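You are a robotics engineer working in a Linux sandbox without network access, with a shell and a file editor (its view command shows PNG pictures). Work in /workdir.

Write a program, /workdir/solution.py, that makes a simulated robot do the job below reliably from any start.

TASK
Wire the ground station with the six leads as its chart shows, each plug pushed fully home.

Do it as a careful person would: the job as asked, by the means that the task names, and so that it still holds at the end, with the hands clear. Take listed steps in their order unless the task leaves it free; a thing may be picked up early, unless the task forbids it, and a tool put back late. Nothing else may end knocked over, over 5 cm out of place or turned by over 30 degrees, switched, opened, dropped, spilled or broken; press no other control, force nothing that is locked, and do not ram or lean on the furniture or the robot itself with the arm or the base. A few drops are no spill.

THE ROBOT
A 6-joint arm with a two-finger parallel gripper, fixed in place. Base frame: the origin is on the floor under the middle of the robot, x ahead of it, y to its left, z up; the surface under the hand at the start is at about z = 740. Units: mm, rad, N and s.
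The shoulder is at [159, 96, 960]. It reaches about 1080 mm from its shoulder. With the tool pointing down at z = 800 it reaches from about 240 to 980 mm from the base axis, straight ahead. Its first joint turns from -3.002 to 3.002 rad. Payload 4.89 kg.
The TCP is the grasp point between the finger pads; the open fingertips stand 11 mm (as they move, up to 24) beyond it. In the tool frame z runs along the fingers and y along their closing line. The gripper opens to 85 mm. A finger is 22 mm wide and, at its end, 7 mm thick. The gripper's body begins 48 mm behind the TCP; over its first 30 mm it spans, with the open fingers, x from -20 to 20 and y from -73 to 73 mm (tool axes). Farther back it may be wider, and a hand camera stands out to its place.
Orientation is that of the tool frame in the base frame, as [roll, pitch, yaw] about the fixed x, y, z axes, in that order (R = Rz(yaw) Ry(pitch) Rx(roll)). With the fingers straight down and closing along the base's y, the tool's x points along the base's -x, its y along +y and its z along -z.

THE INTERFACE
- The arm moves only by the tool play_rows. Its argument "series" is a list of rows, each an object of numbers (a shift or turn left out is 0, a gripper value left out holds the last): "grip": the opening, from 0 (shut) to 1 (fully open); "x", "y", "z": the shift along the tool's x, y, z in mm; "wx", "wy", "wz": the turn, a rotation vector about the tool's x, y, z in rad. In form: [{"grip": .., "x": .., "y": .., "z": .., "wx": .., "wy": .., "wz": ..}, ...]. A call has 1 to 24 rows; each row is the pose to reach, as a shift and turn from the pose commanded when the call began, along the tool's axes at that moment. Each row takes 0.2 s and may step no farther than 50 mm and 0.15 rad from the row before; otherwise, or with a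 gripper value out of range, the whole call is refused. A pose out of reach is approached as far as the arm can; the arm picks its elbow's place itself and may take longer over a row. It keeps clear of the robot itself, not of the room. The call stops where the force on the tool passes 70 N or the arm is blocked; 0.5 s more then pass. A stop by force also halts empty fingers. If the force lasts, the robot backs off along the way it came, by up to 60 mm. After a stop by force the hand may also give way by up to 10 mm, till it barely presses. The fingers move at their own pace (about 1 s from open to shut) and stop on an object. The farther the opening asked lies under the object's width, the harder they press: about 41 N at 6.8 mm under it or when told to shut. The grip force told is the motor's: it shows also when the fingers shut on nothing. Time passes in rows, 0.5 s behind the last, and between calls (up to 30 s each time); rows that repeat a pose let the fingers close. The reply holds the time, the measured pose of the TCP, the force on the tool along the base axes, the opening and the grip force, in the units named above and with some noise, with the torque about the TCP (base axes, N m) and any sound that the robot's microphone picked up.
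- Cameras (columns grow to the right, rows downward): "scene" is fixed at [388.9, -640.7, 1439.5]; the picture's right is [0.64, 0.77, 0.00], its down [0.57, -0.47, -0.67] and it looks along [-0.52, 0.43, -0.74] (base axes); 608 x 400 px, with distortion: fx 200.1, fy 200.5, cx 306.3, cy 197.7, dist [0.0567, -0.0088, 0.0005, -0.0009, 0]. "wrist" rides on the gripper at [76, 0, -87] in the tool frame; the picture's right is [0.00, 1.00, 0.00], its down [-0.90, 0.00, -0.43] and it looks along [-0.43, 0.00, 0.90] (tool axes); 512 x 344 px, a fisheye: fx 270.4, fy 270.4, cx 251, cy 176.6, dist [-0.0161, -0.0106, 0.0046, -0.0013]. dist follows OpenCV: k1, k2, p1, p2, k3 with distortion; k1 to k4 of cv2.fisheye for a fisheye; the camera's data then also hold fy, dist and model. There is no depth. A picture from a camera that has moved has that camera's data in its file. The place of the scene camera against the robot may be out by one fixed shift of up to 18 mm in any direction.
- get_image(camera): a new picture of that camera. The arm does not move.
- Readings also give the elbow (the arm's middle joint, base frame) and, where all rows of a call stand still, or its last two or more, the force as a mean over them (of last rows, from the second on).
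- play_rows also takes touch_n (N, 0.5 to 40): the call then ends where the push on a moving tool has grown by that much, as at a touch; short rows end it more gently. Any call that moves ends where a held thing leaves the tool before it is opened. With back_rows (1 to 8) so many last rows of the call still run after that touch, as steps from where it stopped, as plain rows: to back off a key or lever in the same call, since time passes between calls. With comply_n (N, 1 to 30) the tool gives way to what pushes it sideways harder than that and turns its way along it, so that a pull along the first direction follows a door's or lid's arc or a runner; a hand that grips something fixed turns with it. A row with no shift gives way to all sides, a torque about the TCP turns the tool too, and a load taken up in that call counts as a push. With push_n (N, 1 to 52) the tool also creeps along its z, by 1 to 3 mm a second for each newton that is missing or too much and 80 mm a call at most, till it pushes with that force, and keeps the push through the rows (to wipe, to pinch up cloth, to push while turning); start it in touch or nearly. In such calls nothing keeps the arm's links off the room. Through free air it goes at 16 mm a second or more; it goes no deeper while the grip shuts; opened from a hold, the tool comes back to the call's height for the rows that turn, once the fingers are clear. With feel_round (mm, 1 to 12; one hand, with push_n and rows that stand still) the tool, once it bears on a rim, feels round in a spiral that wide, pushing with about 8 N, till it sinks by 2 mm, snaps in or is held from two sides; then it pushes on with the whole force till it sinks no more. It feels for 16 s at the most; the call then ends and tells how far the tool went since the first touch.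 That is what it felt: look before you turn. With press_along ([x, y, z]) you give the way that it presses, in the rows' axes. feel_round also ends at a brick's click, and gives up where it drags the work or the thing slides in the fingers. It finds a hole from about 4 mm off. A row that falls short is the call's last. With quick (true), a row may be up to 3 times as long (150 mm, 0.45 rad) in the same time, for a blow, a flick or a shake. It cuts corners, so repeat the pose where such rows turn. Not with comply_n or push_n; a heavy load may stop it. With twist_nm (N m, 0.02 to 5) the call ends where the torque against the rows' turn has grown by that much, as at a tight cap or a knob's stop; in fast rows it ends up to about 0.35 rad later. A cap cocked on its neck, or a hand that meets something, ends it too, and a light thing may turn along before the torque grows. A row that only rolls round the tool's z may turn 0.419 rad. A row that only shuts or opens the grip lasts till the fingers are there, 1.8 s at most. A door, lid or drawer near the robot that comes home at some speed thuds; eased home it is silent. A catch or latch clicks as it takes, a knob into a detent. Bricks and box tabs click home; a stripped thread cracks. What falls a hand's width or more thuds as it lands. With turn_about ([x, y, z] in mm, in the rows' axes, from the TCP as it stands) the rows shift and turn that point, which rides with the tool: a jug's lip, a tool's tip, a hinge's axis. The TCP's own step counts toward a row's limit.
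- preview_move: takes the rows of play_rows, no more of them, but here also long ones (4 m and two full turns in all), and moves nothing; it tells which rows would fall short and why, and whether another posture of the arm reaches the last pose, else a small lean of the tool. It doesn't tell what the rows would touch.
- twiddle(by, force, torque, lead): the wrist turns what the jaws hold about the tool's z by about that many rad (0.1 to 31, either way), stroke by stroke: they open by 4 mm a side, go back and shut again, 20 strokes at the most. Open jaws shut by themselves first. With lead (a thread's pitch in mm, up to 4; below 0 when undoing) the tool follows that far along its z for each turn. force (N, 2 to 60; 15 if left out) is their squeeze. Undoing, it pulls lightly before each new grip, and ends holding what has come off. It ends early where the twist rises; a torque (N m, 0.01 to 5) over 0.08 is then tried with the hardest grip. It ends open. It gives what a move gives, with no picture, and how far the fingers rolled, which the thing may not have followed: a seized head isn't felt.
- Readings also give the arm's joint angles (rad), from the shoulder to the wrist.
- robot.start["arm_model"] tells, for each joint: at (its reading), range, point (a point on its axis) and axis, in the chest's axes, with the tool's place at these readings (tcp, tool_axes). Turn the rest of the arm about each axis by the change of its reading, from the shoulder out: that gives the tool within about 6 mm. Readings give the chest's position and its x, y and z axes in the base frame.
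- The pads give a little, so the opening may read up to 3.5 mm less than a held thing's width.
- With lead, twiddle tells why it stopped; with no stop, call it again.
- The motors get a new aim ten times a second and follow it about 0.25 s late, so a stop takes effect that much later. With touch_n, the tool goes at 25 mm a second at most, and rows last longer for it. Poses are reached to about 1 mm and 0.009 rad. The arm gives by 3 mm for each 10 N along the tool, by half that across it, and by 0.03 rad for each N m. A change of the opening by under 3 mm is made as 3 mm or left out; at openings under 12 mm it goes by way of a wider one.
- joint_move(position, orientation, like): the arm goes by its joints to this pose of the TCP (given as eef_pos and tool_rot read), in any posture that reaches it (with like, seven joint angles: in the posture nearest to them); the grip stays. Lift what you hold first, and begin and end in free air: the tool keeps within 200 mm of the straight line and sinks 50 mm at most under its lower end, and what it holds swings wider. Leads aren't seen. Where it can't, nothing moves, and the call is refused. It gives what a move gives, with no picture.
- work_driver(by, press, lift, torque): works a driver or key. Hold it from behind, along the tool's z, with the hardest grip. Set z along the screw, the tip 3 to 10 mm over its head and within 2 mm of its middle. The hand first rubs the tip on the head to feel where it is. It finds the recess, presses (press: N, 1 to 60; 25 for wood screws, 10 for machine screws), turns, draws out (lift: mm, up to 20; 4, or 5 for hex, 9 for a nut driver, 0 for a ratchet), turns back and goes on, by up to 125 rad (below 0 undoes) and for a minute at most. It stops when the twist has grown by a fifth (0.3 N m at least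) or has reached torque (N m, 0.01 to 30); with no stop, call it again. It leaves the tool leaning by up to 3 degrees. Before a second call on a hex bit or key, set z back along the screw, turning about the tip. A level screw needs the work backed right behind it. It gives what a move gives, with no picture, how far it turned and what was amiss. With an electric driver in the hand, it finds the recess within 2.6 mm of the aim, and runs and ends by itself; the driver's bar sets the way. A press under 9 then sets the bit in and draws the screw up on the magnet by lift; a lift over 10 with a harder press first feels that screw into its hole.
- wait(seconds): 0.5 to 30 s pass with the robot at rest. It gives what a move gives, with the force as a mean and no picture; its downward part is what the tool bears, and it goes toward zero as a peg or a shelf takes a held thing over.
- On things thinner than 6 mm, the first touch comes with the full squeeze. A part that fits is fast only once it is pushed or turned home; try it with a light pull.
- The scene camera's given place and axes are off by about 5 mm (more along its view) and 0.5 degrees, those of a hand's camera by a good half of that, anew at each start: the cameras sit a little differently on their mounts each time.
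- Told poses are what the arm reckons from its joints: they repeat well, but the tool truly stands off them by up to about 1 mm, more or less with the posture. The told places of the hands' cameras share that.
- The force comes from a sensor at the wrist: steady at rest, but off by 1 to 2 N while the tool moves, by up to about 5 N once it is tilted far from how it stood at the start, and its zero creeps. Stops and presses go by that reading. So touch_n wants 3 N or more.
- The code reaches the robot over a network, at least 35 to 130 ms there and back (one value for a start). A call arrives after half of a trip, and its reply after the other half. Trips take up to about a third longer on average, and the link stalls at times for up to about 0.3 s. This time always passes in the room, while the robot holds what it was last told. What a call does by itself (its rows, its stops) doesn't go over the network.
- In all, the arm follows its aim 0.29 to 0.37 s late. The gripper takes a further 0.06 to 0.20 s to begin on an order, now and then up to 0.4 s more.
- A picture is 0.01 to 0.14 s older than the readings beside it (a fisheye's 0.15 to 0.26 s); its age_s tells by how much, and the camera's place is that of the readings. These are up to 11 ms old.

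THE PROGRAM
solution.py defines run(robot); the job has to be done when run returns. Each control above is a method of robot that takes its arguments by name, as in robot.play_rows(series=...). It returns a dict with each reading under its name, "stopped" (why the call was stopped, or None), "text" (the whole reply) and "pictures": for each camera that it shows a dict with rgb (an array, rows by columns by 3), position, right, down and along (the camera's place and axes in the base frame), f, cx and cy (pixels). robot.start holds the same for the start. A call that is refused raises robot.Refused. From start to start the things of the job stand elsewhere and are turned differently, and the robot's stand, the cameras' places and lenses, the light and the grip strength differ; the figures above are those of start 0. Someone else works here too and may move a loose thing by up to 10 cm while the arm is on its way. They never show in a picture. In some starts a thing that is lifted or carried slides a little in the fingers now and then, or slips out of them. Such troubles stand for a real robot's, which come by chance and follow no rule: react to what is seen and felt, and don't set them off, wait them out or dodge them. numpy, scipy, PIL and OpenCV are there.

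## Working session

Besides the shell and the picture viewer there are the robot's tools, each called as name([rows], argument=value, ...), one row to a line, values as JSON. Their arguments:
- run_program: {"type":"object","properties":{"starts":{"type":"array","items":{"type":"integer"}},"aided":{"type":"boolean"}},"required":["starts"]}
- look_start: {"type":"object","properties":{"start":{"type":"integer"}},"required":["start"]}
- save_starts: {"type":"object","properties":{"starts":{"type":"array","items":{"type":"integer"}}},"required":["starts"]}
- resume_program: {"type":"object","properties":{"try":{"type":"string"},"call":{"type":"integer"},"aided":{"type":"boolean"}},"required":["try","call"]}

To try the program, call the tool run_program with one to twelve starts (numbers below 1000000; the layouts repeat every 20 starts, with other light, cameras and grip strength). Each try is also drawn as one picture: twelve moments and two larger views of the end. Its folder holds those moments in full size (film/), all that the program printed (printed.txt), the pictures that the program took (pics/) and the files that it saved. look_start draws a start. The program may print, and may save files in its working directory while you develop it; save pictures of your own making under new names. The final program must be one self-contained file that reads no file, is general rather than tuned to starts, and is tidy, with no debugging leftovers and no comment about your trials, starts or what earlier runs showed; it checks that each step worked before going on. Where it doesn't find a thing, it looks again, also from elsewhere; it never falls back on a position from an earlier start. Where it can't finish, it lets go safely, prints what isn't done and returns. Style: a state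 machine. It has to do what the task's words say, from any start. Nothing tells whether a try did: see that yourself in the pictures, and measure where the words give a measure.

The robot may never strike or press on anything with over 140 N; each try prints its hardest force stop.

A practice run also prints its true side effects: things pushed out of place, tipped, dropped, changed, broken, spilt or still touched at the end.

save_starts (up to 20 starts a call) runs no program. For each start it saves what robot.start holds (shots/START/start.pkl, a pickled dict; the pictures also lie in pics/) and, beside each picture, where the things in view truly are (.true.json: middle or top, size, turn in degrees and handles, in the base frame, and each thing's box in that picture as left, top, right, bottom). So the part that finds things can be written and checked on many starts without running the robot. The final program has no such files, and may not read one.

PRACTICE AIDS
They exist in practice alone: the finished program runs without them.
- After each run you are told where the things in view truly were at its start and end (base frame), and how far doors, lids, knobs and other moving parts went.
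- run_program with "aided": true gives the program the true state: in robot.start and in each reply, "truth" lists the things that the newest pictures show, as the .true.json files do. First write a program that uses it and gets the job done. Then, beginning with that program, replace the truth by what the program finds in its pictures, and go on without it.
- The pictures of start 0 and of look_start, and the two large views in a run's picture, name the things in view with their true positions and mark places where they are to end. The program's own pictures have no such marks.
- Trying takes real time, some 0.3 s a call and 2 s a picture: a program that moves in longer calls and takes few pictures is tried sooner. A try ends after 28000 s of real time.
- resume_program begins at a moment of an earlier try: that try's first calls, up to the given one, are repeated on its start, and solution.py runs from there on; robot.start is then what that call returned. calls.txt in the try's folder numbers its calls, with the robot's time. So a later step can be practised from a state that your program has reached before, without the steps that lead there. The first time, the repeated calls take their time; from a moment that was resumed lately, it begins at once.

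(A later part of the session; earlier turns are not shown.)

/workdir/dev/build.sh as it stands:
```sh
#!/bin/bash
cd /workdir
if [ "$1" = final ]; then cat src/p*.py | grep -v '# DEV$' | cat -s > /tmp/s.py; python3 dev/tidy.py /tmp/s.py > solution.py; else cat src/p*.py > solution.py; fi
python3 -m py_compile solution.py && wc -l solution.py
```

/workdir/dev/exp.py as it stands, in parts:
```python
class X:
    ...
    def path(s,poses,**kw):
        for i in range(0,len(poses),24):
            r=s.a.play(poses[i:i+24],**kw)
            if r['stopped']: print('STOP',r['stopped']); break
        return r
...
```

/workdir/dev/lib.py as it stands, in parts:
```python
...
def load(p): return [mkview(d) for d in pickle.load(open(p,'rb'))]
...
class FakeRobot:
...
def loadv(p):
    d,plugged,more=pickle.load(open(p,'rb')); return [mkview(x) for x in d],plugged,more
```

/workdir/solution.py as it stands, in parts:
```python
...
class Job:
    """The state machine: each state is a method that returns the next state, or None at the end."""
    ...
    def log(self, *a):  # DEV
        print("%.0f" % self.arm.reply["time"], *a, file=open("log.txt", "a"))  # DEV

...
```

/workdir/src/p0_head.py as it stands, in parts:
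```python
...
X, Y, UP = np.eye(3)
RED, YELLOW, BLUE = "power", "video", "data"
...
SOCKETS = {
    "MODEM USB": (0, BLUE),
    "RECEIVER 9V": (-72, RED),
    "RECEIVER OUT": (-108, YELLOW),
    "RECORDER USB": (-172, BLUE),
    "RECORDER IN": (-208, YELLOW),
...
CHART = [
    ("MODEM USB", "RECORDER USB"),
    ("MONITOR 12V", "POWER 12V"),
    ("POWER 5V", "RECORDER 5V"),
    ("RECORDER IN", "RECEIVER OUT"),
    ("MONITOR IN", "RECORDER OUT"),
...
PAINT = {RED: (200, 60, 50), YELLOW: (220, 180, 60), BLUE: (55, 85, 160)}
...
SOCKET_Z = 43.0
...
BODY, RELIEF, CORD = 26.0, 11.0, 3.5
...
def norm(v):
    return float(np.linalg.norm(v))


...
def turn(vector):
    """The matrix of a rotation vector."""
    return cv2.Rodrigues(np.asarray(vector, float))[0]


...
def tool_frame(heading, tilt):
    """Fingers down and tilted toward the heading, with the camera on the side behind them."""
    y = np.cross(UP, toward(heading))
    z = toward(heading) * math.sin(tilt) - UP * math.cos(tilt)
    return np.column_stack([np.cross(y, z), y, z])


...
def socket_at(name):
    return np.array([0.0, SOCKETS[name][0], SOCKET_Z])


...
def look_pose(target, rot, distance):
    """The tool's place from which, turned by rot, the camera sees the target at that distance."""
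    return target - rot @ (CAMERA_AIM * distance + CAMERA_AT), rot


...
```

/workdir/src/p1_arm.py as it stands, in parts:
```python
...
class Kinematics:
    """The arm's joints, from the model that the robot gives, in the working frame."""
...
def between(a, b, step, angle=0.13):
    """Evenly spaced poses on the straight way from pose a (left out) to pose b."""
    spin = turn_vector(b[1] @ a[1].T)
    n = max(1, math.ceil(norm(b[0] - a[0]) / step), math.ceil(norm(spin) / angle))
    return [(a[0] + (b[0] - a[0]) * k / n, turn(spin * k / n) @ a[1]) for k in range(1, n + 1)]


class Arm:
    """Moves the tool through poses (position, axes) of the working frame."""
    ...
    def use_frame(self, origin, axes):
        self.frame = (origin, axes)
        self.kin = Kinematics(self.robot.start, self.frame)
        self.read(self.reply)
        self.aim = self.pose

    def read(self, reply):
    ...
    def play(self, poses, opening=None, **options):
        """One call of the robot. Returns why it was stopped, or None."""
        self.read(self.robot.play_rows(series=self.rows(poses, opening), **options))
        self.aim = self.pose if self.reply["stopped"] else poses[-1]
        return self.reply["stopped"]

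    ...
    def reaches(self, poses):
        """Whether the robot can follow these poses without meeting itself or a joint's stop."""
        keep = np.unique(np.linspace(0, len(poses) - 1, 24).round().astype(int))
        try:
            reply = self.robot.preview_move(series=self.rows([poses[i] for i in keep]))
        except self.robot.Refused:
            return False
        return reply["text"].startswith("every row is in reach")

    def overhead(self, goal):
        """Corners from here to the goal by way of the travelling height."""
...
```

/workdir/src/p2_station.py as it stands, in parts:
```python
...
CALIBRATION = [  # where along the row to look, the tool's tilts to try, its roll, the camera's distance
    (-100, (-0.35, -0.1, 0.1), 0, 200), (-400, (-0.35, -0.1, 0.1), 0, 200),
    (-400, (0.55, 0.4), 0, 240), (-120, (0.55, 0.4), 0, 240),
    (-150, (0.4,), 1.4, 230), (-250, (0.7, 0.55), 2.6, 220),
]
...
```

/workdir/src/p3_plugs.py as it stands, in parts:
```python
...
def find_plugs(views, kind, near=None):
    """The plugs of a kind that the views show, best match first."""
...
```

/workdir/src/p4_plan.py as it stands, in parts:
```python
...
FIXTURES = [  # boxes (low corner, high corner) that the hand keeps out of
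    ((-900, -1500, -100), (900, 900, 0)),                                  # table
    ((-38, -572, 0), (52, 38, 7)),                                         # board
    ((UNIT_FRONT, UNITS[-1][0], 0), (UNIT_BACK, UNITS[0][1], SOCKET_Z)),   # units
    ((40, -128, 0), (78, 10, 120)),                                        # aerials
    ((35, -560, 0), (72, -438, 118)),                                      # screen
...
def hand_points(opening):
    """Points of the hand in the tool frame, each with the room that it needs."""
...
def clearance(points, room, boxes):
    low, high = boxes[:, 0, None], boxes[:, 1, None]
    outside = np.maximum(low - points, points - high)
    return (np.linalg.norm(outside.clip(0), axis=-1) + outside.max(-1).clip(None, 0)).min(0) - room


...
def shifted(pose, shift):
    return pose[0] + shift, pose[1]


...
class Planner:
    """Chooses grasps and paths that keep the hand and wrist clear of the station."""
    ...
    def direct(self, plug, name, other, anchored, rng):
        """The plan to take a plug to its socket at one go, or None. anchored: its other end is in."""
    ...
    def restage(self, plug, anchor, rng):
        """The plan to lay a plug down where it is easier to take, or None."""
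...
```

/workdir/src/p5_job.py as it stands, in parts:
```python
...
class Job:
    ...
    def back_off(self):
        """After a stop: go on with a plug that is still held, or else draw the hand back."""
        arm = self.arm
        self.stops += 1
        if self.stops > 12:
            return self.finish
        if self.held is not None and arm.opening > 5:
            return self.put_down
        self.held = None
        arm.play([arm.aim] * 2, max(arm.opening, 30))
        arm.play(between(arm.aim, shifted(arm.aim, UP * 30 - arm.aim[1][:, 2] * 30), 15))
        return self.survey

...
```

run_program(starts=[9,23], aided=true)

```text
start 9: the program crashed; ended at 50 s after 44 calls; force stops 0; side effects: none; picture: runs/018_start9/film.png
truly, at the start (base frame, mm): power lead middle [604.0, -92.0, 743.0]; power plug middle [716.0, -122.0, 746.0], turned 64.0 degrees; power plug middle [697.0, -161.0, 746.0], turned 64.0 degrees; power lead middle [379.0, -269.0, 743.0]; power plug middle [485.0, -316.0, 746.0], turned 55.0 degrees; power plug middle [460.0, -352.0, 746.0], turned 55.0 degrees; power lead middle [292.0, -322.0, 743.0]; power plug middle [385.0, -392.0, 746.0], turned 42.0 degrees; power plug middle [353.0, -421.0, 746.0], turned 42.0 degrees; video lead middle [440.0, -195.0, 743.0]; video plug middle [553.0, -231.0, 746.0], turned 62.0 degrees; video plug middle [532.0, -269.0, 746.0], turned 62.0 degrees; video lead middle [302.0, -411.0, 743.0]; video plug middle [384.0, -499.0, 746.0], turned 23.0 degrees; video plug middle [343.0, -516.0, 746.0], turned 23.0 degrees; data lead middle [505.0, -140.0, 742.0]
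truly, at the end (base frame, mm): power lead middle [604.0, -92.0, 743.0]; power plug middle [716.0, -122.0, 746.0], turned 64.0 degrees; power plug middle [697.0, -161.0, 746.0], turned 64.0 degrees; power lead middle [379.0, -269.0, 743.0]; power plug middle [485.0, -316.0, 746.0], turned 55.0 degrees; power plug middle [460.0, -352.0, 746.0], turned 55.0 degrees; power lead middle [292.0, -322.0, 743.0]; power plug middle [385.0, -392.0, 746.0], turned 42.0 degrees; power plug middle [353.0, -421.0, 746.0], turned 42.0 degrees; video lead middle [440.0, -195.0, 743.0]; video plug middle [553.0, -231.0, 746.0], turned 62.0 degrees; video plug middle [532.0, -269.0, 746.0], turned 62.0 degrees; video lead middle [302.0, -411.0, 743.0]; video plug middle [384.0, -499.0, 746.0], turned 23.0 degrees; video plug middle [343.0, -516.0, 746.0], turned 23.0 degrees; data lead middle [505.0, -140.0, 742.0]
Traceback (most recent call last):
  File "solution.py", line 1253, in run
    Job(robot).run()
    ~~~~~~~~~~~~~~^^
  File "solution.py", line 971, in run
    state = state()
  File "solution.py", line 1079, in choose
    if (plan := self.planner.direct(end, self.socket, self.other, anchored, chance))]
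                ~~~~~~~~~~~~~~~~~~~^^^^^^^^^^^^^^^^^^^^^^^^^^^^^^^^^^^^^^^^^^^^^^^^
  File "solution.py", line 875, in direct
    for grasp in itertools.islice(self.grasps(plug, np.radians([54, 49, 58, 44, 38, 32]), (True,), rng), 60):
                 ~~~~~~~~~~~~~~~~^^^^^^^^^^^^^^^^^^^^^^^^^^^^^^^^^^^^^^^^^^^^^^^^^^^^^^^^^^^^^^^^^^^^^^^^^^^
  File "solution.py", line 818, in grasps
    for floor in ((0, CORD, 7, SOCKET_Z), (CORD - 0.7, 7, SOCKET_Z))[skews[skew] > 0.04]:
                 ~~~~~~~~~~~~~~~~~~~~~~~~~~~~~~~~~~~~~~~~~~~~~~~~~~~^^^^^^^^^^^^^^^^^^^^
TypeError: tuple indices must be integers or slices, not numpy.bool

start 23: the program crashed; ended at 34 s after 33 calls; force stops 1, the hardest at 76 N; side effects: none; picture: runs/018_start23/film.png
truly, at the start (base frame, mm): power lead middle [542.0, -127.0, 743.0]; power plug middle [636.0, -195.0, 746.0], turned 43.0 degrees; power plug middle [604.0, -225.0, 746.0], turned 43.0 degrees; power lead middle [388.0, -398.0, 743.0]; power plug middle [467.0, -483.0, 746.0], turned 32.0 degrees; power plug middle [430.0, -506.0, 746.0], turned 32.0 degrees; power lead middle [248.0, -406.0, 742.0]; power plug middle [347.0, -467.0, 746.0], turned 47.0 degrees; power plug middle [317.0, -499.0, 746.0], turned 47.0 degrees; video lead middle [458.0, -321.0, 743.0]; video plug middle [549.0, -402.0, 746.0], turned 26.0 degrees; video plug middle [509.0, -421.0, 746.0], turned 26.0 degrees; video lead middle [229.0, -552.0, 743.0]; video plug middle [306.0, -641.0, 746.0], turned 30.0 degrees; video plug middle [268.0, -663.0, 746.0], turned 30.0 degrees; data lead middle [442.0, -238.0, 742.0]
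truly, at the end (base frame, mm): power lead middle [542.0, -127.0, 743.0]; power plug middle [636.0, -195.0, 746.0], turned 43.0 degrees; power plug middle [604.0, -225.0, 746.0], turned 43.0 degrees; power lead middle [388.0, -398.0, 743.0]; power plug middle [467.0, -483.0, 746.0], turned 32.0 degrees; power plug middle [430.0, -506.0, 746.0], turned 32.0 degrees; power lead middle [248.0, -406.0, 742.0]; power plug middle [347.0, -467.0, 746.0], turned 47.0 degrees; power plug middle [317.0, -499.0, 746.0], turned 47.0 degrees; video lead middle [458.0, -321.0, 743.0]; video plug middle [549.0, -402.0, 746.0], turned 26.0 degrees; video plug middle [509.0, -421.0, 746.0], turned 26.0 degrees; video lead middle [229.0, -552.0, 743.0]; video plug middle [306.0, -641.0, 746.0], turned 30.0 degrees; video plug middle [268.0, -663.0, 746.0], turned 30.0 degrees; data lead middle [442.0, -238.0, 742.0]
Traceback (most recent call last):
  File "solution.py", line 1253, in run
    Job(robot).run()
    ~~~~~~~~~~~~~~^^
  File "solution.py", line 971, in run
    state = state()
  File "solution.py", line 1079, in choose
    if (plan := self.planner.direct(end, self.socket, self.other, anchored, chance))]
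                ~~~~~~~~~~~~~~~~~~~^^^^^^^^^^^^^^^^^^^^^^^^^^^^^^^^^^^^^^^^^^^^^^^^
  File "solution.py", line 875, in direct
    for grasp in itertools.islice(self.grasps(plug, np.radians([54, 49, 58, 44, 38, 32]), (True,), rng), 60):
                 ~~~~~~~~~~~~~~~~^^^^^^^^^^^^^^^^^^^^^^^^^^^^^^^^^^^^^^^^^^^^^^^^^^^^^^^^^^^^^^^^^^^^^^^^^^^
  File "solution.py", line 818, in grasps
    for floor in ((0, CORD, 7, SOCKET_Z), (CORD - 0.7, 7, SOCKET_Z))[skews[skew] > 0.04]:
                 ~~~~~~~~~~~~~~~~~~~~~~~~~~~~~~~~~~~~~~~~~~~~~~~~~~~^^^^^^^^^^^^^^^^^^^^
TypeError: tuple indices must be integers or slices, not numpy.bool
```

```bash
cd /workdir && cat runs/018_start23/log.txt runs/018_start9/log.txt; cut -c1-200 runs/018_start23/calls.txt | tail -22
```

```text
14 BLOCKED in calibrate stopped in row 3: the force on the tool passed its limit at  [  38. -111.  139.] [-16. -14.  12.] 9.9 scene 1
34 survey 1 n 7 scene 2
34   seats
28 calib 6 base [-639. -354.  220.]
50 survey 1 n 7 scene 1
50   seats
12 17.6 s preview_move
13 20.7 s play_rows
14 20.8 s get_image
15 20.8 s preview_move
16 22.9 s play_rows
17 23.0 s get_image
18 23.0 s preview_move
19 25.1 s play_rows
20 25.2 s get_image
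21 25.2 s preview_move
22 27.3 s play_rows
23 27.4 s get_image
24 27.6 s preview_move
25 29.7 s play_rows
26 29.8 s get_image
27 29.8 s preview_move
28 31.9 s play_rows
29 32.0 s get_image
30 32.0 s preview_move
31 34.1 s play_rows
32 34.2 s get_image
33 34.2 s get_image
```

View /workdir/runs/018_start23/film.png

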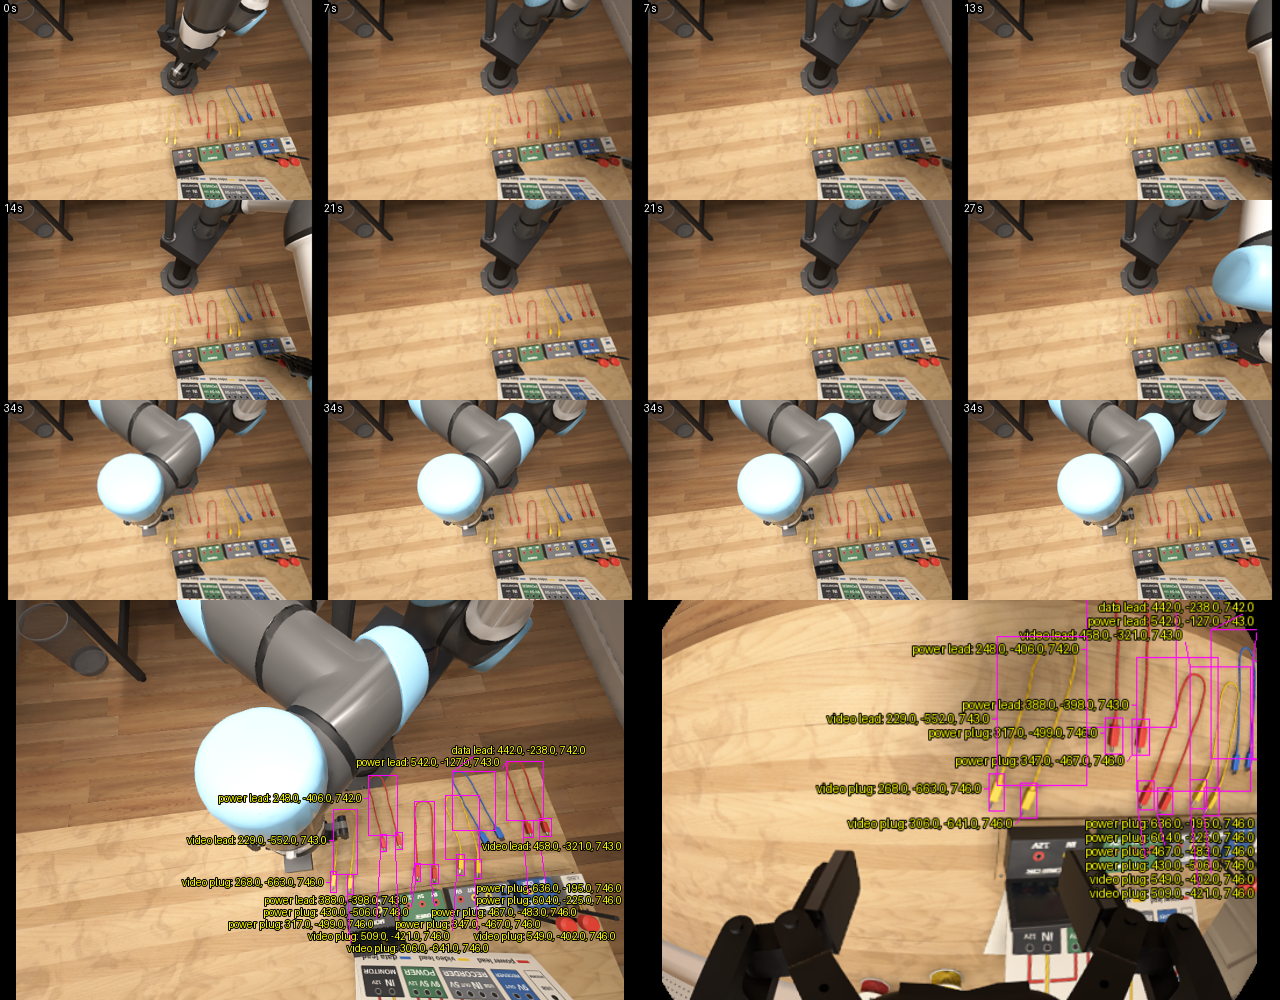

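```bash
cd /workdir && python3 - <<'EOF'
p='/workdir/src/p2_station.py'; s=open(p).read()
s=s.replace("(-100, (-0.35, -0.1, 0.1), 0, 200), (-400, (-0.35, -0.1, 0.1), 0, 200),","(-150, (-0.3, -0.1, 0.1), 0, 240), (-370, (-0.3, -0.1, 0.1), 0, 240),")
s=s.replace("(-150, (0.4,), 1.4, 230), (-250, (0.7, 0.55), 2.6, 220),","(-200, (0.4,), 1.4, 240), (-280, (0.7, 0.55), 2.6, 230),")
open(p,'w').write(s)
p='/workdir/src/p4_plan.py'; s=open(p).read()
s=s.replace("for floor in ((0, CORD, 7, SOCKET_Z), (CORD - 0.7, 7, SOCKET_Z))[skews[skew] > 0.04]:","for floor in (CORD - 0.7, 7, SOCKET_Z) if skews[skew] > 0.04 else (0, CORD, 7, SOCKET_Z):")
open(p,'w').write(s)
p='/workdir/src/p5_job.py'; s=open(p).read()
s=s.replace("""        arm.play(between(arm.aim, shifted(arm.aim, UP * 30 - arm.aim[1][:, 2] * 30), 15))
        return self.survey""","""        arm.play(between(arm.aim, shifted(arm.aim, UP * 30 - arm.aim[1][:, 2] * 30), 15))
        return self.survey if arm.mount.any() else self.locate""")
open(p,'w').write(s)
EOF
cat > dev/t16.py <<'EOF'
exec(open('/workdir/dev/lib.py').read())
# calibration pose clearance
prev=None
for y,tilts,roll,d in CALIBRATION:
    for t in tilts:
        pose=look_pose(np.array([0,y,SOCKET_Z]),tool_frame(0,t)@turn(UP*roll),d)
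        h=hand_points(0); c=clearance(h[:,:3]@pose[1].T+pose[0],h[:,3],np.array(FIXTURES,float)).min()
        print(y,t,pose[0].round(),round(c))
V,pl,more=loadv('runs/018_start9/v001_survey.pkl')
arm=Arm(FakeRobot(9)); arm.use_frame(*V[0].frame); arm.aim=V[-1].hand[0]; arm.variant=1.2
t=time.time(); P={k:find_plugs(V,k) for k in PAINT}; print(P,time.time()-t)
planner=Planner(arm,set(),V,sum(P.values(),[]))
for a,b in CHART:
    for p in sorted(P[SOCKETS[a][1]],key=lambda p:norm(p.pos-socket_at(a)))[:2]:
        t=time.time(); plan=planner.direct(p,a,b,False,lambda:0)
        print(a,p,plan and (round(plan.cost,1),plan.lean,plan.grasp.held,[c[0].round().tolist() for c in plan.corners[1:4]]),round(time.time()-t,1))
t=time.time(); plan=planner.restage(P[RED][0],None,lambda:0); print(plan and plan.spot,time.time()-t)
EOF
python3 dev/t16.py
```

```text
-150 -0.3 [  38. -150.  177.] 5
-150 -0.1 [  11. -150.  182.] 44
-150 0.1 [ -17. -150.  182.] 60
-370 -0.3 [  38. -370.  177.] 5
-370 -0.1 [  11. -370.  182.] 52
-370 0.1 [ -17. -370.  182.] 82
-400 0.55 [ -76. -400.  160.] 97
-400 0.4 [ -57. -400.  170.] 86
-120 0.55 [ -76. -120.  160.] 97
-120 0.4 [ -57. -120.  170.] 84
-200 0.4 [ -55. -197.  171.] 103
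-280 0.7 [ -84. -280.  142.] 90
-280 0.55 [ -68. -280.  154.] 93
{'power': [p(-91.4 23.0 6.0 h20 t-0 r0 m0.84), p(-77.3 -18.7 6.0 h19 t-0 r0 m0.82), p(-136.1 -445.8 6.0 h-3 t-0 r0 m0.81), p(-116.4 -278.1 6.0 h9 t-0 r0 m0.80), p(-109.3 -321.5 6.0 h10 t-0 r0 m0.80), p(-134.1 -401.8 6.0 h-3 t-0 r0 m0.80)], 'video': [v(-60.5 -477.9 6.0 h-22 t-0 r0 m0.86), v(-131.3 -170.0 6.0 h16 t-0 r0 m0.85), v(-118.7 -212.5 6.0 h16 t-0 r0 m0.84), v(-78.2 -518.5 6.0 h-23 t-0 r0 m0.80)], 'data': [d(-111.9 -124.2 4.0 h19 t-0 r0 m0.87), d(-125.8 -82.3 4.0 h18 t-0 r0 m0.86)]} 7.764079332351685
MODEM USB d(-125.8 -82.3 4.0 h18 t-0 r0 m0.86) (np.float64(1.0), 0, d(-3.3 0.0 26.1 h0 t-36 r-0 m0.00), [[-137.0, -87.0, 390.0], [-180.0, -50.0, 390.0], [-165, -50, 210]]) 0.1
MODEM USB d(-111.9 -124.2 4.0 h19 t-0 r0 m0.87) (np.float64(0.7), 0, d(-3.3 -0.0 26.1 h0 t-36 r-0 m0.00), [[-130.0, -128.0, 390.0], [-180.0, -50.0, 390.0], [-165, -50, 210]]) 0.1
MONITOR 12V p(-136.1 -445.8 6.0 h-3 t-0 r0 m0.81) (np.float64(0.0), 0, p(-2.2 0.0 24.4 h-0 t-36 r-0 m0.00), [[-149.0, -445.0, 390.0], [-180.0, -608.0, 390.0], [-165, -608, 210]]) 0.1
MONITOR 12V p(-134.1 -401.8 6.0 h-3 t-0 r0 m0.80) (np.float64(0.0), 0, p(-2.2 0.0 24.4 h0 t-36 r-0 m0.00), [[-147.0, -401.0, 390.0], [-180.0, -608.0, 390.0], [-165, -608, 210]]) 0.1
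POWER 5V p(-109.3 -321.5 6.0 h10 t-0 r0 m0.80) (np.float64(0.0), 0, p(-2.2 0.0 24.4 h-0 t-36 r0 m0.00), [[-130.0, -324.0, 390.0], [-180.0, -370.0, 390.0], [-165, -370, 210]]) 0.1
POWER 5V p(-134.1 -401.8 6.0 h-3 t-0 r0 m0.80) (np.float64(0.0), 0, p(-2.2 0.0 24.4 h0 t-36 r-0 m0.00), [[-147.0, -401.0, 390.0], [-180.0, -440.0, 390.0], [-165, -440, 210]]) 0.1
RECORDER IN v(-118.7 -212.5 6.0 h16 t-0 r0 m0.84) (np.float64(0.0), 0, v(-2.2 -0.0 24.4 h0 t-36 r0 m0.00), [[-131.0, -216.0, 390.0], [-180.0, -268.0, 390.0], [-165, -268, 210]]) 0.1
RECORDER IN v(-131.3 -170.0 6.0 h16 t-0 r0 m0.85) (np.float64(0.0), 0, v(-2.2 -0.0 24.4 h-0 t-36 r-0 m0.00), [[-143.0, -174.0, 390.0], [-180.0, -268.0, 390.0], [-165, -268, 210]]) 0.1
MONITOR IN v(-60.5 -477.9 6.0 h-22 t-0 r0 m0.86) (np.float64(0.4), 0, v(-2.2 -0.0 24.4 h0 t-36 r0 m0.00), [[-130.0, -474.0, 390.0], [-180.0, -566.0, 390.0], [-165, -566, 210]]) 0.1
MONITOR IN v(-78.2 -518.5 6.0 h-23 t-0 r0 m0.80) (np.float64(0.0), 0, v(-2.2 -0.0 24.4 h0 t-36 r-0 m0.00), [[-130.0, -514.0, 390.0], [-180.0, -566.0, 390.0], [-165, -566, 210]]) 0.1
POWER 9V p(-109.3 -321.5 6.0 h10 t-0 r0 m0.80) (np.float64(0.0), 0, p(-2.2 0.0 24.4 h-0 t-36 r0 m0.00), [[-130.0, -324.0, 390.0], [-180.0, -366.0, 390.0], [-165, -366, 210]]) 0.1
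POWER 9V p(-116.4 -278.1 6.0 h9 t-0 r0 m0.80) (np.float64(0.0), 0, p(-2.2 -0.0 24.4 h0 t-36 r0 m0.00), [[-130.0, -280.0, 390.0], [-180.0, -366.0, 390.0], [-165, -366, 210]]) 0.1
p(-145.0 -30.0 6.0 h0 t-0 r0 m0.00) 0.23778986930847168
```

```bash
cd /workdir && sed -i 's/(-150, (-0.3, -0.1, 0.1), 0, 240), (-370, (-0.3, -0.1, 0.1), 0, 240)/(-150, (-0.2, 0, 0.2), 0, 235), (-370, (-0.2, 0, 0.2), 0, 235)/' src/p2_station.py && dev/build.sh
```

```text
1253 solution.py
```

run_program(starts=[9,23,20,36], aided=true)

```text
start 9: the program ran to its end; ended at 383 s after 2275 calls; force stops 0; side effects: none; picture: runs/019_start9/film.png
truly, at the start (base frame, mm): power lead middle [604.0, -92.0, 743.0]; power plug middle [716.0, -122.0, 746.0], turned 64.0 degrees; power plug middle [697.0, -161.0, 746.0], turned 64.0 degrees; power lead middle [379.0, -269.0, 743.0]; power plug middle [485.0, -316.0, 746.0], turned 55.0 degrees; power plug middle [460.0, -352.0, 746.0], turned 55.0 degrees; power lead middle [292.0, -322.0, 743.0]; power plug middle [385.0, -392.0, 746.0], turned 42.0 degrees; power plug middle [353.0, -421.0, 746.0], turned 42.0 degrees; video lead middle [440.0, -195.0, 743.0]; video plug middle [553.0, -231.0, 746.0], turned 62.0 degrees; video plug middle [532.0, -269.0, 746.0], turned 62.0 degrees; video lead middle [302.0, -411.0, 743.0]; video plug middle [384.0, -499.0, 746.0], turned 23.0 degrees; video plug middle [343.0, -516.0, 746.0], turned 23.0 degrees; data lead middle [505.0, -140.0, 742.0]
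truly, at the end (base frame, mm): power lead middle [604.0, -92.0, 743.0]; power plug middle [716.0, -122.0, 746.0], turned 64.0 degrees; power plug middle [697.0, -161.0, 746.0], turned 64.0 degrees; power lead middle [379.0, -269.0, 743.0]; power plug middle [485.0, -316.0, 746.0], turned 55.0 degrees; power plug middle [460.0, -352.0, 746.0], turned 55.0 degrees; power lead middle [277.0, -299.0, 742.0]; power plug middle [373.0, -382.0, 746.0], turned 43.0 degrees; power plug middle [321.0, -391.0, 746.0], turned 47.0 degrees; video lead middle [440.0, -195.0, 743.0]; video plug middle [553.0, -231.0, 746.0], turned 62.0 degrees; video plug middle [532.0, -269.0, 746.0], turned 62.0 degrees; video lead middle [265.0, -420.0, 743.0]; video plug middle [355.0, -468.0, 746.0], turned 29.0 degrees; video plug middle [342.0, -515.0, 746.0], turned 33.0 degrees; data lead middle [721.0, -284.0, 827.0]
Not plugged in: RECEIVER 9V, RECEIVER OUT, RECORDER IN, RECORDER OUT, RECORDER 5V, POWER 9V, POWER 5V, POWER 12V, MONITOR IN, MONITOR 12V

start 23: the program ran to its end; ended at 378 s after 2252 calls; force stops 0; side effects: none; picture: runs/019_start23/film.png
truly, at the start (base frame, mm): power lead middle [542.0, -127.0, 743.0]; power plug middle [636.0, -195.0, 746.0], turned 43.0 degrees; power plug middle [604.0, -225.0, 746.0], turned 43.0 degrees; power lead middle [388.0, -398.0, 743.0]; power plug middle [467.0, -483.0, 746.0], turned 32.0 degrees; power plug middle [430.0, -506.0, 746.0], turned 32.0 degrees; power lead middle [248.0, -406.0, 742.0]; power plug middle [347.0, -467.0, 746.0], turned 47.0 degrees; power plug middle [317.0, -499.0, 746.0], turned 47.0 degrees; video lead middle [458.0, -321.0, 743.0]; video plug middle [549.0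, -402.0, 746.0], turned 26.0 degrees; video plug middle [509.0, -421.0, 746.0], turned 26.0 degrees; video lead middle [229.0, -552.0, 743.0]; video plug middle [306.0, -641.0, 746.0], turned 30.0 degrees; video plug middle [268.0, -663.0, 746.0], turned 30.0 degrees; data lead middle [442.0, -238.0, 742.0]
truly, at the end (base frame, mm): power lead middle [542.0, -127.0, 743.0]; power plug middle [636.0, -195.0, 746.0], turned 43.0 degrees; power plug middle [604.0, -225.0, 746.0], turned 43.0 degrees; power lead middle [388.0, -398.0, 743.0]; power plug middle [467.0, -483.0, 746.0], turned 32.0 degrees; power plug middle [430.0, -506.0, 746.0], turned 32.0 degrees; power lead middle [240.0, -423.0, 743.0]; power plug middle [347.0, -467.0, 746.0], turned 47.0 degrees; power plug middle [304.0, -528.0, 746.0], turned 44.0 degrees; video lead middle [458.0, -321.0, 743.0]; video plug middle [549.0, -402.0, 746.0], turned 26.0 degrees; video plug middle [509.0, -421.0, 746.0], turned 26.0 degrees; video lead middle [229.0, -552.0, 743.0]; video plug middle [306.0, -641.0, 746.0], turned 30.0 degrees; video plug middle [268.0, -663.0, 746.0], turned 30.0 degrees; data lead middle [681.0, -404.0, 818.0]
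Not plugged in: RECEIVER 9V, RECEIVER OUT, RECORDER IN, RECORDER OUT, RECORDER 5V, POWER 9V, POWER 5V, POWER 12V, MONITOR IN, MONITOR 12V

start 20: the program ran to its end; ended at 2135 s after 2965 calls; force stops 0; side effects: none; picture: runs/019_start20/film.png
truly, at the start (base frame, mm): power lead middle [472.0, -187.0, 743.0]; power plug middle [583.0, -222.0, 746.0], turned 62.0 degrees; power plug middle [562.0, -261.0, 746.0], turned 62.0 degrees; power lead middle [273.0, -443.0, 743.0]; power plug middle [382.0, -473.0, 746.0], turned 70.0 degrees; power plug middle [367.0, -515.0, 746.0], turned 70.0 degrees; power lead middle [175.0, -444.0, 743.0]; power plug middle [284.0, -483.0, 746.0], turned 59.0 degrees; power plug middle [262.0, -521.0, 746.0], turned 59.0 degrees; video lead middle [349.0, -299.0, 743.0]; video plug middle [433.0, -381.0, 746.0], turned 35.0 degrees; video plug middle [397.0, -407.0, 746.0], turned 35.0 degrees; video lead middle [102.0, -528.0, 743.0]; video plug middle [207.0, -581.0, 746.0], turned 53.0 degrees; video plug middle [181.0, -616.0, 746.0], turned 53.0 degrees; data lead middle [425.0, -258.0, 742.0]
truly, at the end (base frame, mm): power lead middle [476.0, -187.0, 743.0]; power plug middle [583.0, -222.0, 746.0], turned 62.0 degrees; power plug middle [570.0, -258.0, 746.0], turned 60.0 degrees; power lead middle [266.0, -384.0, 743.0]; power plug middle [375.0, -429.0, 746.0], turned 67.0 degrees; power plug middle [329.0, -483.0, 746.0], turned 48.0 degrees; power lead middle [162.0, -453.0, 743.0]; power plug middle [285.0, -483.0, 746.0], turned 71.0 degrees; power plug middle [244.0, -519.0, 746.0], turned 70.0 degrees; video lead middle [349.0, -299.0, 743.0]; video plug middle [433.0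, -381.0, 746.0], turned 35.0 degrees; video plug middle [397.0, -407.0, 746.0], turned 35.0 degrees; video lead middle [102.0, -528.0, 743.0]; video plug middle [207.0, -581.0, 746.0], turned 53.0 degrees; video plug middle [181.0, -616.0, 746.0], turned 53.0 degrees; data lead middle [439.0, -185.0, 744.0]
Not plugged in: MODEM USB, RECEIVER 9V, RECEIVER OUT, RECORDER USB, RECORDER IN, RECORDER OUT, RECORDER 5V, POWER 9V, POWER 5V, POWER 12V, MONITOR IN, MONITOR 12V

start 36: the program ran to its end; ended at 1010 s after 2435 calls; force stops 0; side effects: none; picture: runs/019_start36/film.png
truly, at the start (base frame, mm): power lead middle [559.0, -60.0, 742.0]; power plug middle [639.0, -144.0, 746.0], turned 32.0 degrees; power plug middle [601.0, -168.0, 746.0], turned 32.0 degrees; power lead middle [412.0, -375.0, 743.0]; power plug middle [512.0, -435.0, 746.0], turned 48.0 degrees; power plug middle [482.0, -468.0, 746.0], turned 48.0 degrees; power lead middle [259.0, -434.0, 743.0]; power plug middle [374.0, -446.0, 746.0], turned 73.0 degrees; power plug middle [361.0, -488.0, 746.0], turned 73.0 degrees; video lead middle [501.0, -269.0, 743.0]; video plug middle [590.0, -347.0, 746.0], turned 38.0 degrees; video plug middle [555.0, -375.0, 746.0], turned 38.0 degrees; video lead middle [258.0, -524.0, 743.0]; video plug middle [349.0, -600.0, 746.0], turned 40.0 degrees; video plug middle [315.0, -628.0, 746.0], turned 40.0 degrees; data lead middle [526.0, -192.0, 742.0]
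truly, at the end (base frame, mm): power lead middle [559.0, -60.0, 742.0]; power plug middle [639.0, -144.0, 746.0], turned 32.0 degrees; power plug middle [601.0, -168.0, 746.0], turned 32.0 degrees; power lead middle [412.0, -340.0, 743.0]; power plug middle [504.0, -429.0, 746.0], turned 40.0 degrees; power plug middle [448.0, -435.0, 746.0], turned 45.0 degrees; power lead middle [251.0, -461.0, 744.0]; power plug middle [373.0, -448.0, 746.0], turned 89.0 degrees; power plug middle [355.0, -479.0, 746.0], turned 95.0 degrees; video lead middle [501.0, -269.0, 743.0]; video plug middle [590.0, -347.0, 746.0], turned 38.0 degrees; video plug middle [555.0, -375.0, 746.0], turned 38.0 degrees; video lead middle [258.0, -524.0, 743.0]; video plug middle [349.0, -600.0, 746.0], turned 40.0 degrees; video plug middle [315.0, -628.0, 746.0], turned 40.0 degrees; data lead middle [723.0, -320.0, 813.0]
Not plugged in: RECEIVER 9V, RECEIVER OUT, RECORDER IN, RECORDER OUT, RECORDER 5V, POWER 9V, POWER 5V, POWER 12V, MONITOR IN, MONITOR 12V
```

```bash
cd /workdir; head -50 runs/019_start9/log.txt | cut -c1-260; echo; head -24 runs/019_start20/log.txt | cut -c1-260; grep -A1 ' -> ' runs/019_start36/log.txt | head -12 | cut -c1-260
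```

```text
26 calib 6 base [-639. -355.  220.]
52 survey 1 n 7 scene 1
52   seats
52 -> MODEM USB d(-126.1 -82.3 4.0 h18 t-0 r0 m0.87) spot None held d(-3.3 0.0 26.1 h0 t-36 r0 m0.00) w 16.0 cost 1.0 q6 2.99 lean 0 [[-180.0, -50.0, 390.0]]
74   near 2 2 d(-125.9 -82.1 4.0 h19 t-0 r0 m0.98) [0.2 0.3 0. ]
78   down False [-0.4 -0.5  0.7] [0.3 0.8 0.1] [ 0.001 -0.    -0.004]
80   shut 15.9 [-0.4 -0.6  0.7] [0.3 0.8 0.1]
82   lifted 15.9 [-0.7  0.1 -0.4]
82    lifted 3 slide 0.2 m0.89
95   carried 15.9 [-1.6 -0.4 -0.1] scene 2
95    hover 4 slide 0.6 m0.65
108   push 1.0/-0.1 -1.1/0.5 -2.0/3.5 -3.3/7.2 -4.7/8.7 -5.5/12.4 -6.2/15.0 -10.2/11.2S -10.4/17.5 -10.6/21.4 [-0.2  0.4] [-1.1  0.4]
111   open [-3.2  0.3  0.5]
114   away [-2.3 -0.3  0.1]
131 survey 5 n 7 scene 3
131   seats -3.3/0.78
131   ends [(d(-129.3 -128.7 11.6 h-148 t12 r-53 m0.88), 0.0)]
131 -> RECORDER USB d(-129.3 -128.7 11.6 h-148 t12 r-53 m0.88) spot None held d(-1.1 0.0 22.2 h0 t-41 r0 m0.00) w 8.0 cost 1.1 q6 -0.28 lean 1.5707963267948966 [[-55.0, -189.0, 108.0]]
145   near 6 2 d(-129.5 -128.6 13.5 h-147 t11 r-49 m0.98) [-0.2  0.   1.9]
150   down False [ 0.2 -1.3  0.2] [ 0.6 -0.1 -0. ] [-0.003  0.001 -0.003]
152   shut 8.9 [ 0.2 -1.3  0.2] [ 0.6 -0.1 -0. ]
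154   lifted 8.9 [-0.4 -0.6 -1.1]
154    lifted 7 slide 1.9 m0.35
161   carried 9.2 [ 0.9 -0.6 -0.2] scene 4
161    hover 8 slide 5.9 m0.30
170   push 1.6/0.5 -0.5/0.1 -3.3/-0.3 -3.8/4.9 -3.9/10.0 -4.2/18.1 -4.3/23.0 [ 0.5 -0.9] [-4.1 -0.5]
170 RIM 9
181   push 1.8/0.7 -1.0/0.1 -3.1/1.0 -3.7/8.1 -3.9/14.4 -4.0/19.7 -4.0/24.5 [ 0.3 -1.3] [-4.1 -1. ]
181 RIM 10
195   push 1.9/0.1 -0.9/0.5 -3.0/0.5 -3.7/5.4 -3.8/10.8 -4.9/11.0 -8.2/13.4 -11.9/11.3S -12.0/16.1 -12.2/21.4 [ 0.5 -1.6] [-1.   0.8]
197   open [ 0.5 -1.   0.1]
200   away [ 1.  -1.4  0.2]
220 survey 11 n 7 scene 5
220   seats -3.1/0.80 -4.6/0.56
220 -> MONITOR 12V p(-135.9 -445.7 6.0 h-3 t-0 r0 m0.82) spot None held p(-2.2 0.0 24.4 h-0 t-36 r-0 m0.00) w 12.0 cost 0.4 q6 2.57 lean 0 [[-180.0, -608.0, 390.0]]
247   near 12 2 p(-135.6 -445.3 6.0 h-3 t-0 r0 m0.87) [0.3 0.4 0. ]
252   down False [-1.4 -0.2  0.5] [ 0.4 -0.9  0.4] [ 0.    -0.002 -0.002]
254   shut 11.8 [-1.  -0.2  1.3] [ 0.4 -0.9  0.7]
255   lifted 11.8 [-1.2 -0.2  0.6]
255    lifted 13 slide 0.5 m0.61
255 NO CARRY
261 survey 14 n 0 scene 6
261   seats
261 NO PLAN MONITOR 12V [] []
261 survey 15 n 0 scene 7
261   seats
261 NO PLAN MONITOR 12V [] []
261 survey 16 n 0 scene 8
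261   seats
261 NO PLAN MONITOR 12V [] []

28 calib 6 base [-641. -204.  220.]
55 survey 1 n 7 scene 1
55   seats
55 -> MODEM USB d(-83.8 -123.8 4.0 h-8 t-0 r0 m0.85) spot None held d(-3.3 -0.0 26.1 h-0 t-36 r-0 m0.00) w 16.0 cost 1.0 q6 -3.02 lean 0 [[-180.0, -60.0, 390.0]]
81   near 2 2 d(-84.3 -123.7 4.0 h-8 t-0 r0 m0.96) [-0.6  0.1  0. ]
86   down False [ 0.9  0.4 -0.2] [0.1 0.  0.2] [-0.001 -0.    -0.002]
88   shut 15.9 [ 1.   0.4 -0.2] [0.1 0.  0.2]
89   lifted 15.9 [ 0.2  0.2 -0.6]
89    lifted 3 slide 1.1 m0.82
89 NO CARRY
121 survey 4 n 7 scene 2
121   seats
121 -> MODEM USB d(-138.2 -123.1 4.0 h-17 t-0 r0 m0.85) spot None held d(-2.5 -0.0 26.0 h0 t-32 r0 m0.00) w 16.0 cost 1.3 q6 -2.82 lean 0 [[-180.0, -60.0, 390.0]]
149   near 5 2 d(-138.6 -123.0 4.0 h-18 t-0 r0 m0.97) [-0.4  0.   0. ]
154   down False [ 0.4  0.5 -0.8] [ 0.4 -0.  -0.3] [-0.     0.008 -0.001]
156   shut 15.9 [ 0.4  0.6 -0.6] [ 0.4 -0.  -0.2]
158   lifted 15.9 [ 0.8  0.6 -0.7]
158    lifted 6 slide 1.1 m0.86
158 NO CARRY
188 survey 7 n 7 scene 3
188   seats
188 -> MODEM USB d(-107.2 -93.2 4.0 h-12 t-0 r0 m0.88) spot None held d(-4.4 -0.0 25.9 h-0 t-41 r-0 m0.00) w 16.0 cost 1.7 q6 -2.88 lean 0 [[-180.0, -60.0, 390.0]]
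210   near 8 2 d(-108.2 -93.0 4.0 h-12 t-0 r0 m0.98) [-1.   0.2  0. ]
215   down False [ 1.1  0.9 -0.4] [-0.   0.3 -0.4] [-0.002  0.002 -0.   ]
50 -> MODEM USB d(-118.5 -67.5 4.0 h12 t-0 r0 m0.92) spot None held d(-3.3 -0.0 26.1 h0 t-36 r-0 m0.00) w 16.0 cost 1.4 q6 2.95 lean 0 [[-180.0, -30.0, 390.0]]
72   near 2 2 d(-118.1 -66.9 4.0 h12 t-0 r0 m0.98) [0.3 0.5 0. ]
--
134 -> RECORDER USB d(-119.8 -107.0 13.1 h-146 t17 r87 m0.90) spot None held d(-1.1 0.0 22.2 h0 t-41 r0 m0.00) w 8.0 cost 1.1 q6 -0.38 lean 1.5707963267948966 [[-55.0, -189.0, 108.0]]
148   near 6 2 d(-119.6 -106.8 14.8 h-146 t13 r87 m0.96) [0.2 0.1 1.7]
--
285 -> MONITOR 12V p(-133.4 -437.7 6.0 h28 t-0 r0 m0.80) spot None held p(-2.2 0.0 24.4 h-0 t-36 r-0 m0.00) w 12.0 cost 0.0 q6 1.99 lean 0 [[-180.0, -498.0, 390.0]]
304   near 18 2 p(-132.3 -436.8 6.0 h28 t-0 r0 m0.86) [1.  0.8 0. ]
--
341 -> MONITOR 12V p(-111.4 -467.6 6.0 h21 t-0 r0 m0.80) spot None held p(-2.2 -0.0 24.4 h-0 t-36 r-0 m0.00) w 12.0 cost 0.4 q6 2.02 lean 0 [[-180.0, -498.0, 390.0]]
362   near 21 2 p(-110.3 -466.8 6.0 h22 t-0 r0 m0.87) [1.1 0.8 0. ]
--
```

```bash
cd /workdir && cat > dev/devtail.py <<'EOF'


class Counting:
    def __init__(self, robot, n=0):
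        self.__dict__.update(_robot=robot, n=n, start=robot.start, Refused=robot.Refused)

    def __getattr__(self, name):
        f = getattr(self._robot, name)
        def call(**k):
            self.__dict__["n"] += 1
            return f(**k)
        return call


class DevJob(Job):
    def checkpoint(self):
        d = {k: v for k, v in self.__dict__.items() if k not in ("robot", "arm", "views", "planner")}
        a = {k: v for k, v in self.arm.__dict__.items() if k not in ("robot", "reply", "kin", "truth")}
        import copyreg
        def plain(o):
            if isinstance(o, (Plug, Grasp, Plan)): return (type(o).__name__, {k: plain(v) for k, v in o.__dict__.items()}, "obj")
            if isinstance(o, list): return [plain(x) for x in o]
            if isinstance(o, dict): return {k: plain(v) for k, v in o.items()}
            return o
        start = {k: v for k, v in self.robot.start.items() if k not in ("pictures", "truth")}
        pickle.dump((plain(d), a, start), open("c%04d.pkl" % self.robot.n, "wb"))
        self.log("[call %d]" % self.robot.n)

    def survey(self):
        self.checkpoint()
        if self.doubts >= DEV_DOUBTS:
            self.log("ABORT")
            return self.finish
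        return Job.survey(self)

    def restore(self, path):
        d, a, start = pickle.load(open(path, "rb"))
        def full(o):
            if isinstance(o, tuple) and len(o) == 3 and isinstance(o[2], str) and o[2] == "obj":
                return globals()[o[0]](**{k: full(v) for k, v in o[1].items()})
            if isinstance(o, list): return [full(x) for x in o]
            if isinstance(o, dict): return {k: full(v) for k, v in o.items()}
            return o
        self.__dict__.update(full(d))
        self.arm.__dict__.update(a)
        self.arm.kin = Kinematics(start, self.arm.frame)
        self.arm.read(self.arm.reply)
        self.robot.__dict__.update(start=start, n=int(path[-8:-4]))
        self.doubts = min(self.doubts, 1)
        self.locate = self.survey


def run(robot):
    if RESUME:
        import types
        reply = robot.start
        robot = Counting(robot)
        robot.__dict__["start"] = dict(pickle.load(open(RESUME, "rb"))[2], **{k: v for k, v in reply.items() if k != "arm_model"})
        job = DevJob(robot)
        job.restore(RESUME)
    else:
        job = DevJob(Counting(robot))
    job.run()
EOF
cat > dev/build.sh <<'EOF'
#!/bin/bash
# build.sh [final | checkpoint path]
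cd /workdir
if [ "$1" = final ]; then cat src/p*.py | grep -v '# DEV$' > /tmp/s.py; python3 dev/tidy.py /tmp/s.py > solution.py
else (cat src/p*.py; echo; echo "RESUME = '${1:+/workdir/$1}'"; echo "DEV_DOUBTS = ${DOUBTS:-4}"; cat dev/devtail.py $EXTRA) > solution.py; fi
python3 -m py_compile solution.py && wc -l solution.py
EOF
python3 - <<'EOF'
p='/workdir/src/p1_arm.py'; s=open(p).read()
s=s.replace('''            return False
        return reply["text"].startswith("every row is in reach")''','''            return False
        if not reply["text"].startswith("every row is in reach"):  # DEV
            print("     preview", self.aim[0].round(), "->", poses[-1][0].round(), self.q.round(2), [poses[i][0].round().astype(int).tolist() for i in keep], reply["text"][:400], file=open("preview.txt", "a"))  # DEV
        return reply["text"].startswith("every row is in reach")''')
open(p,'w').write(s)
EOF
DOUBTS=2 dev/build.sh
```

```text
1321 solution.py
```

run_program(starts=[20], aided=true)

```text
start 20: the program ran to its end; ended at 161 s after 124 calls; force stops 0; side effects: none; picture: runs/020_start20/film.png
truly, at the start (base frame, mm): power lead middle [472.0, -187.0, 743.0]; power plug middle [583.0, -222.0, 746.0], turned 62.0 degrees; power plug middle [562.0, -261.0, 746.0], turned 62.0 degrees; power lead middle [273.0, -443.0, 743.0]; power plug middle [382.0, -473.0, 746.0], turned 70.0 degrees; power plug middle [367.0, -515.0, 746.0], turned 70.0 degrees; power lead middle [175.0, -444.0, 743.0]; power plug middle [284.0, -483.0, 746.0], turned 59.0 degrees; power plug middle [262.0, -521.0, 746.0], turned 59.0 degrees; video lead middle [349.0, -299.0, 743.0]; video plug middle [433.0, -381.0, 746.0], turned 35.0 degrees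; video plug middle [397.0, -407.0, 746.0], turned 35.0 degrees; video lead middle [102.0, -528.0, 743.0]; video plug middle [207.0, -581.0, 746.0], turned 53.0 degrees; video plug middle [181.0, -616.0, 746.0], turned 53.0 degrees; data lead middle [425.0, -258.0, 742.0]
truly, at the end (base frame, mm): power lead middle [472.0, -187.0, 743.0]; power plug middle [583.0, -222.0, 746.0], turned 62.0 degrees; power plug middle [562.0, -261.0, 746.0], turned 62.0 degrees; power lead middle [273.0, -443.0, 743.0]; power plug middle [382.0, -473.0, 746.0], turned 70.0 degrees; power plug middle [367.0, -515.0, 746.0], turned 70.0 degrees; power lead middle [175.0, -444.0, 743.0]; power plug middle [284.0, -483.0, 746.0], turned 59.0 degrees; power plug middle [262.0, -521.0, 746.0], turned 59.0 degrees; video lead middle [349.0, -299.0, 743.0]; video plug middle [433.0, -381.0, 746.0], turned 35.0 degrees; video plug middle [397.0, -407.0, 746.0], turned 35.0 degrees; video lead middle [102.0, -528.0, 743.0]; video plug middle [207.0, -581.0, 746.0], turned 53.0 degrees; video plug middle [181.0, -616.0, 746.0], turned 53.0 degrees; data lead middle [422.0, -234.0, 743.0]
Not plugged in: MODEM USB, RECEIVER 9V, RECEIVER OUT, RECORDER USB, RECORDER IN, RECORDER OUT, RECORDER 5V, POWER 9V, POWER 5V, POWER 12V, MONITOR IN, MONITOR 12V
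```

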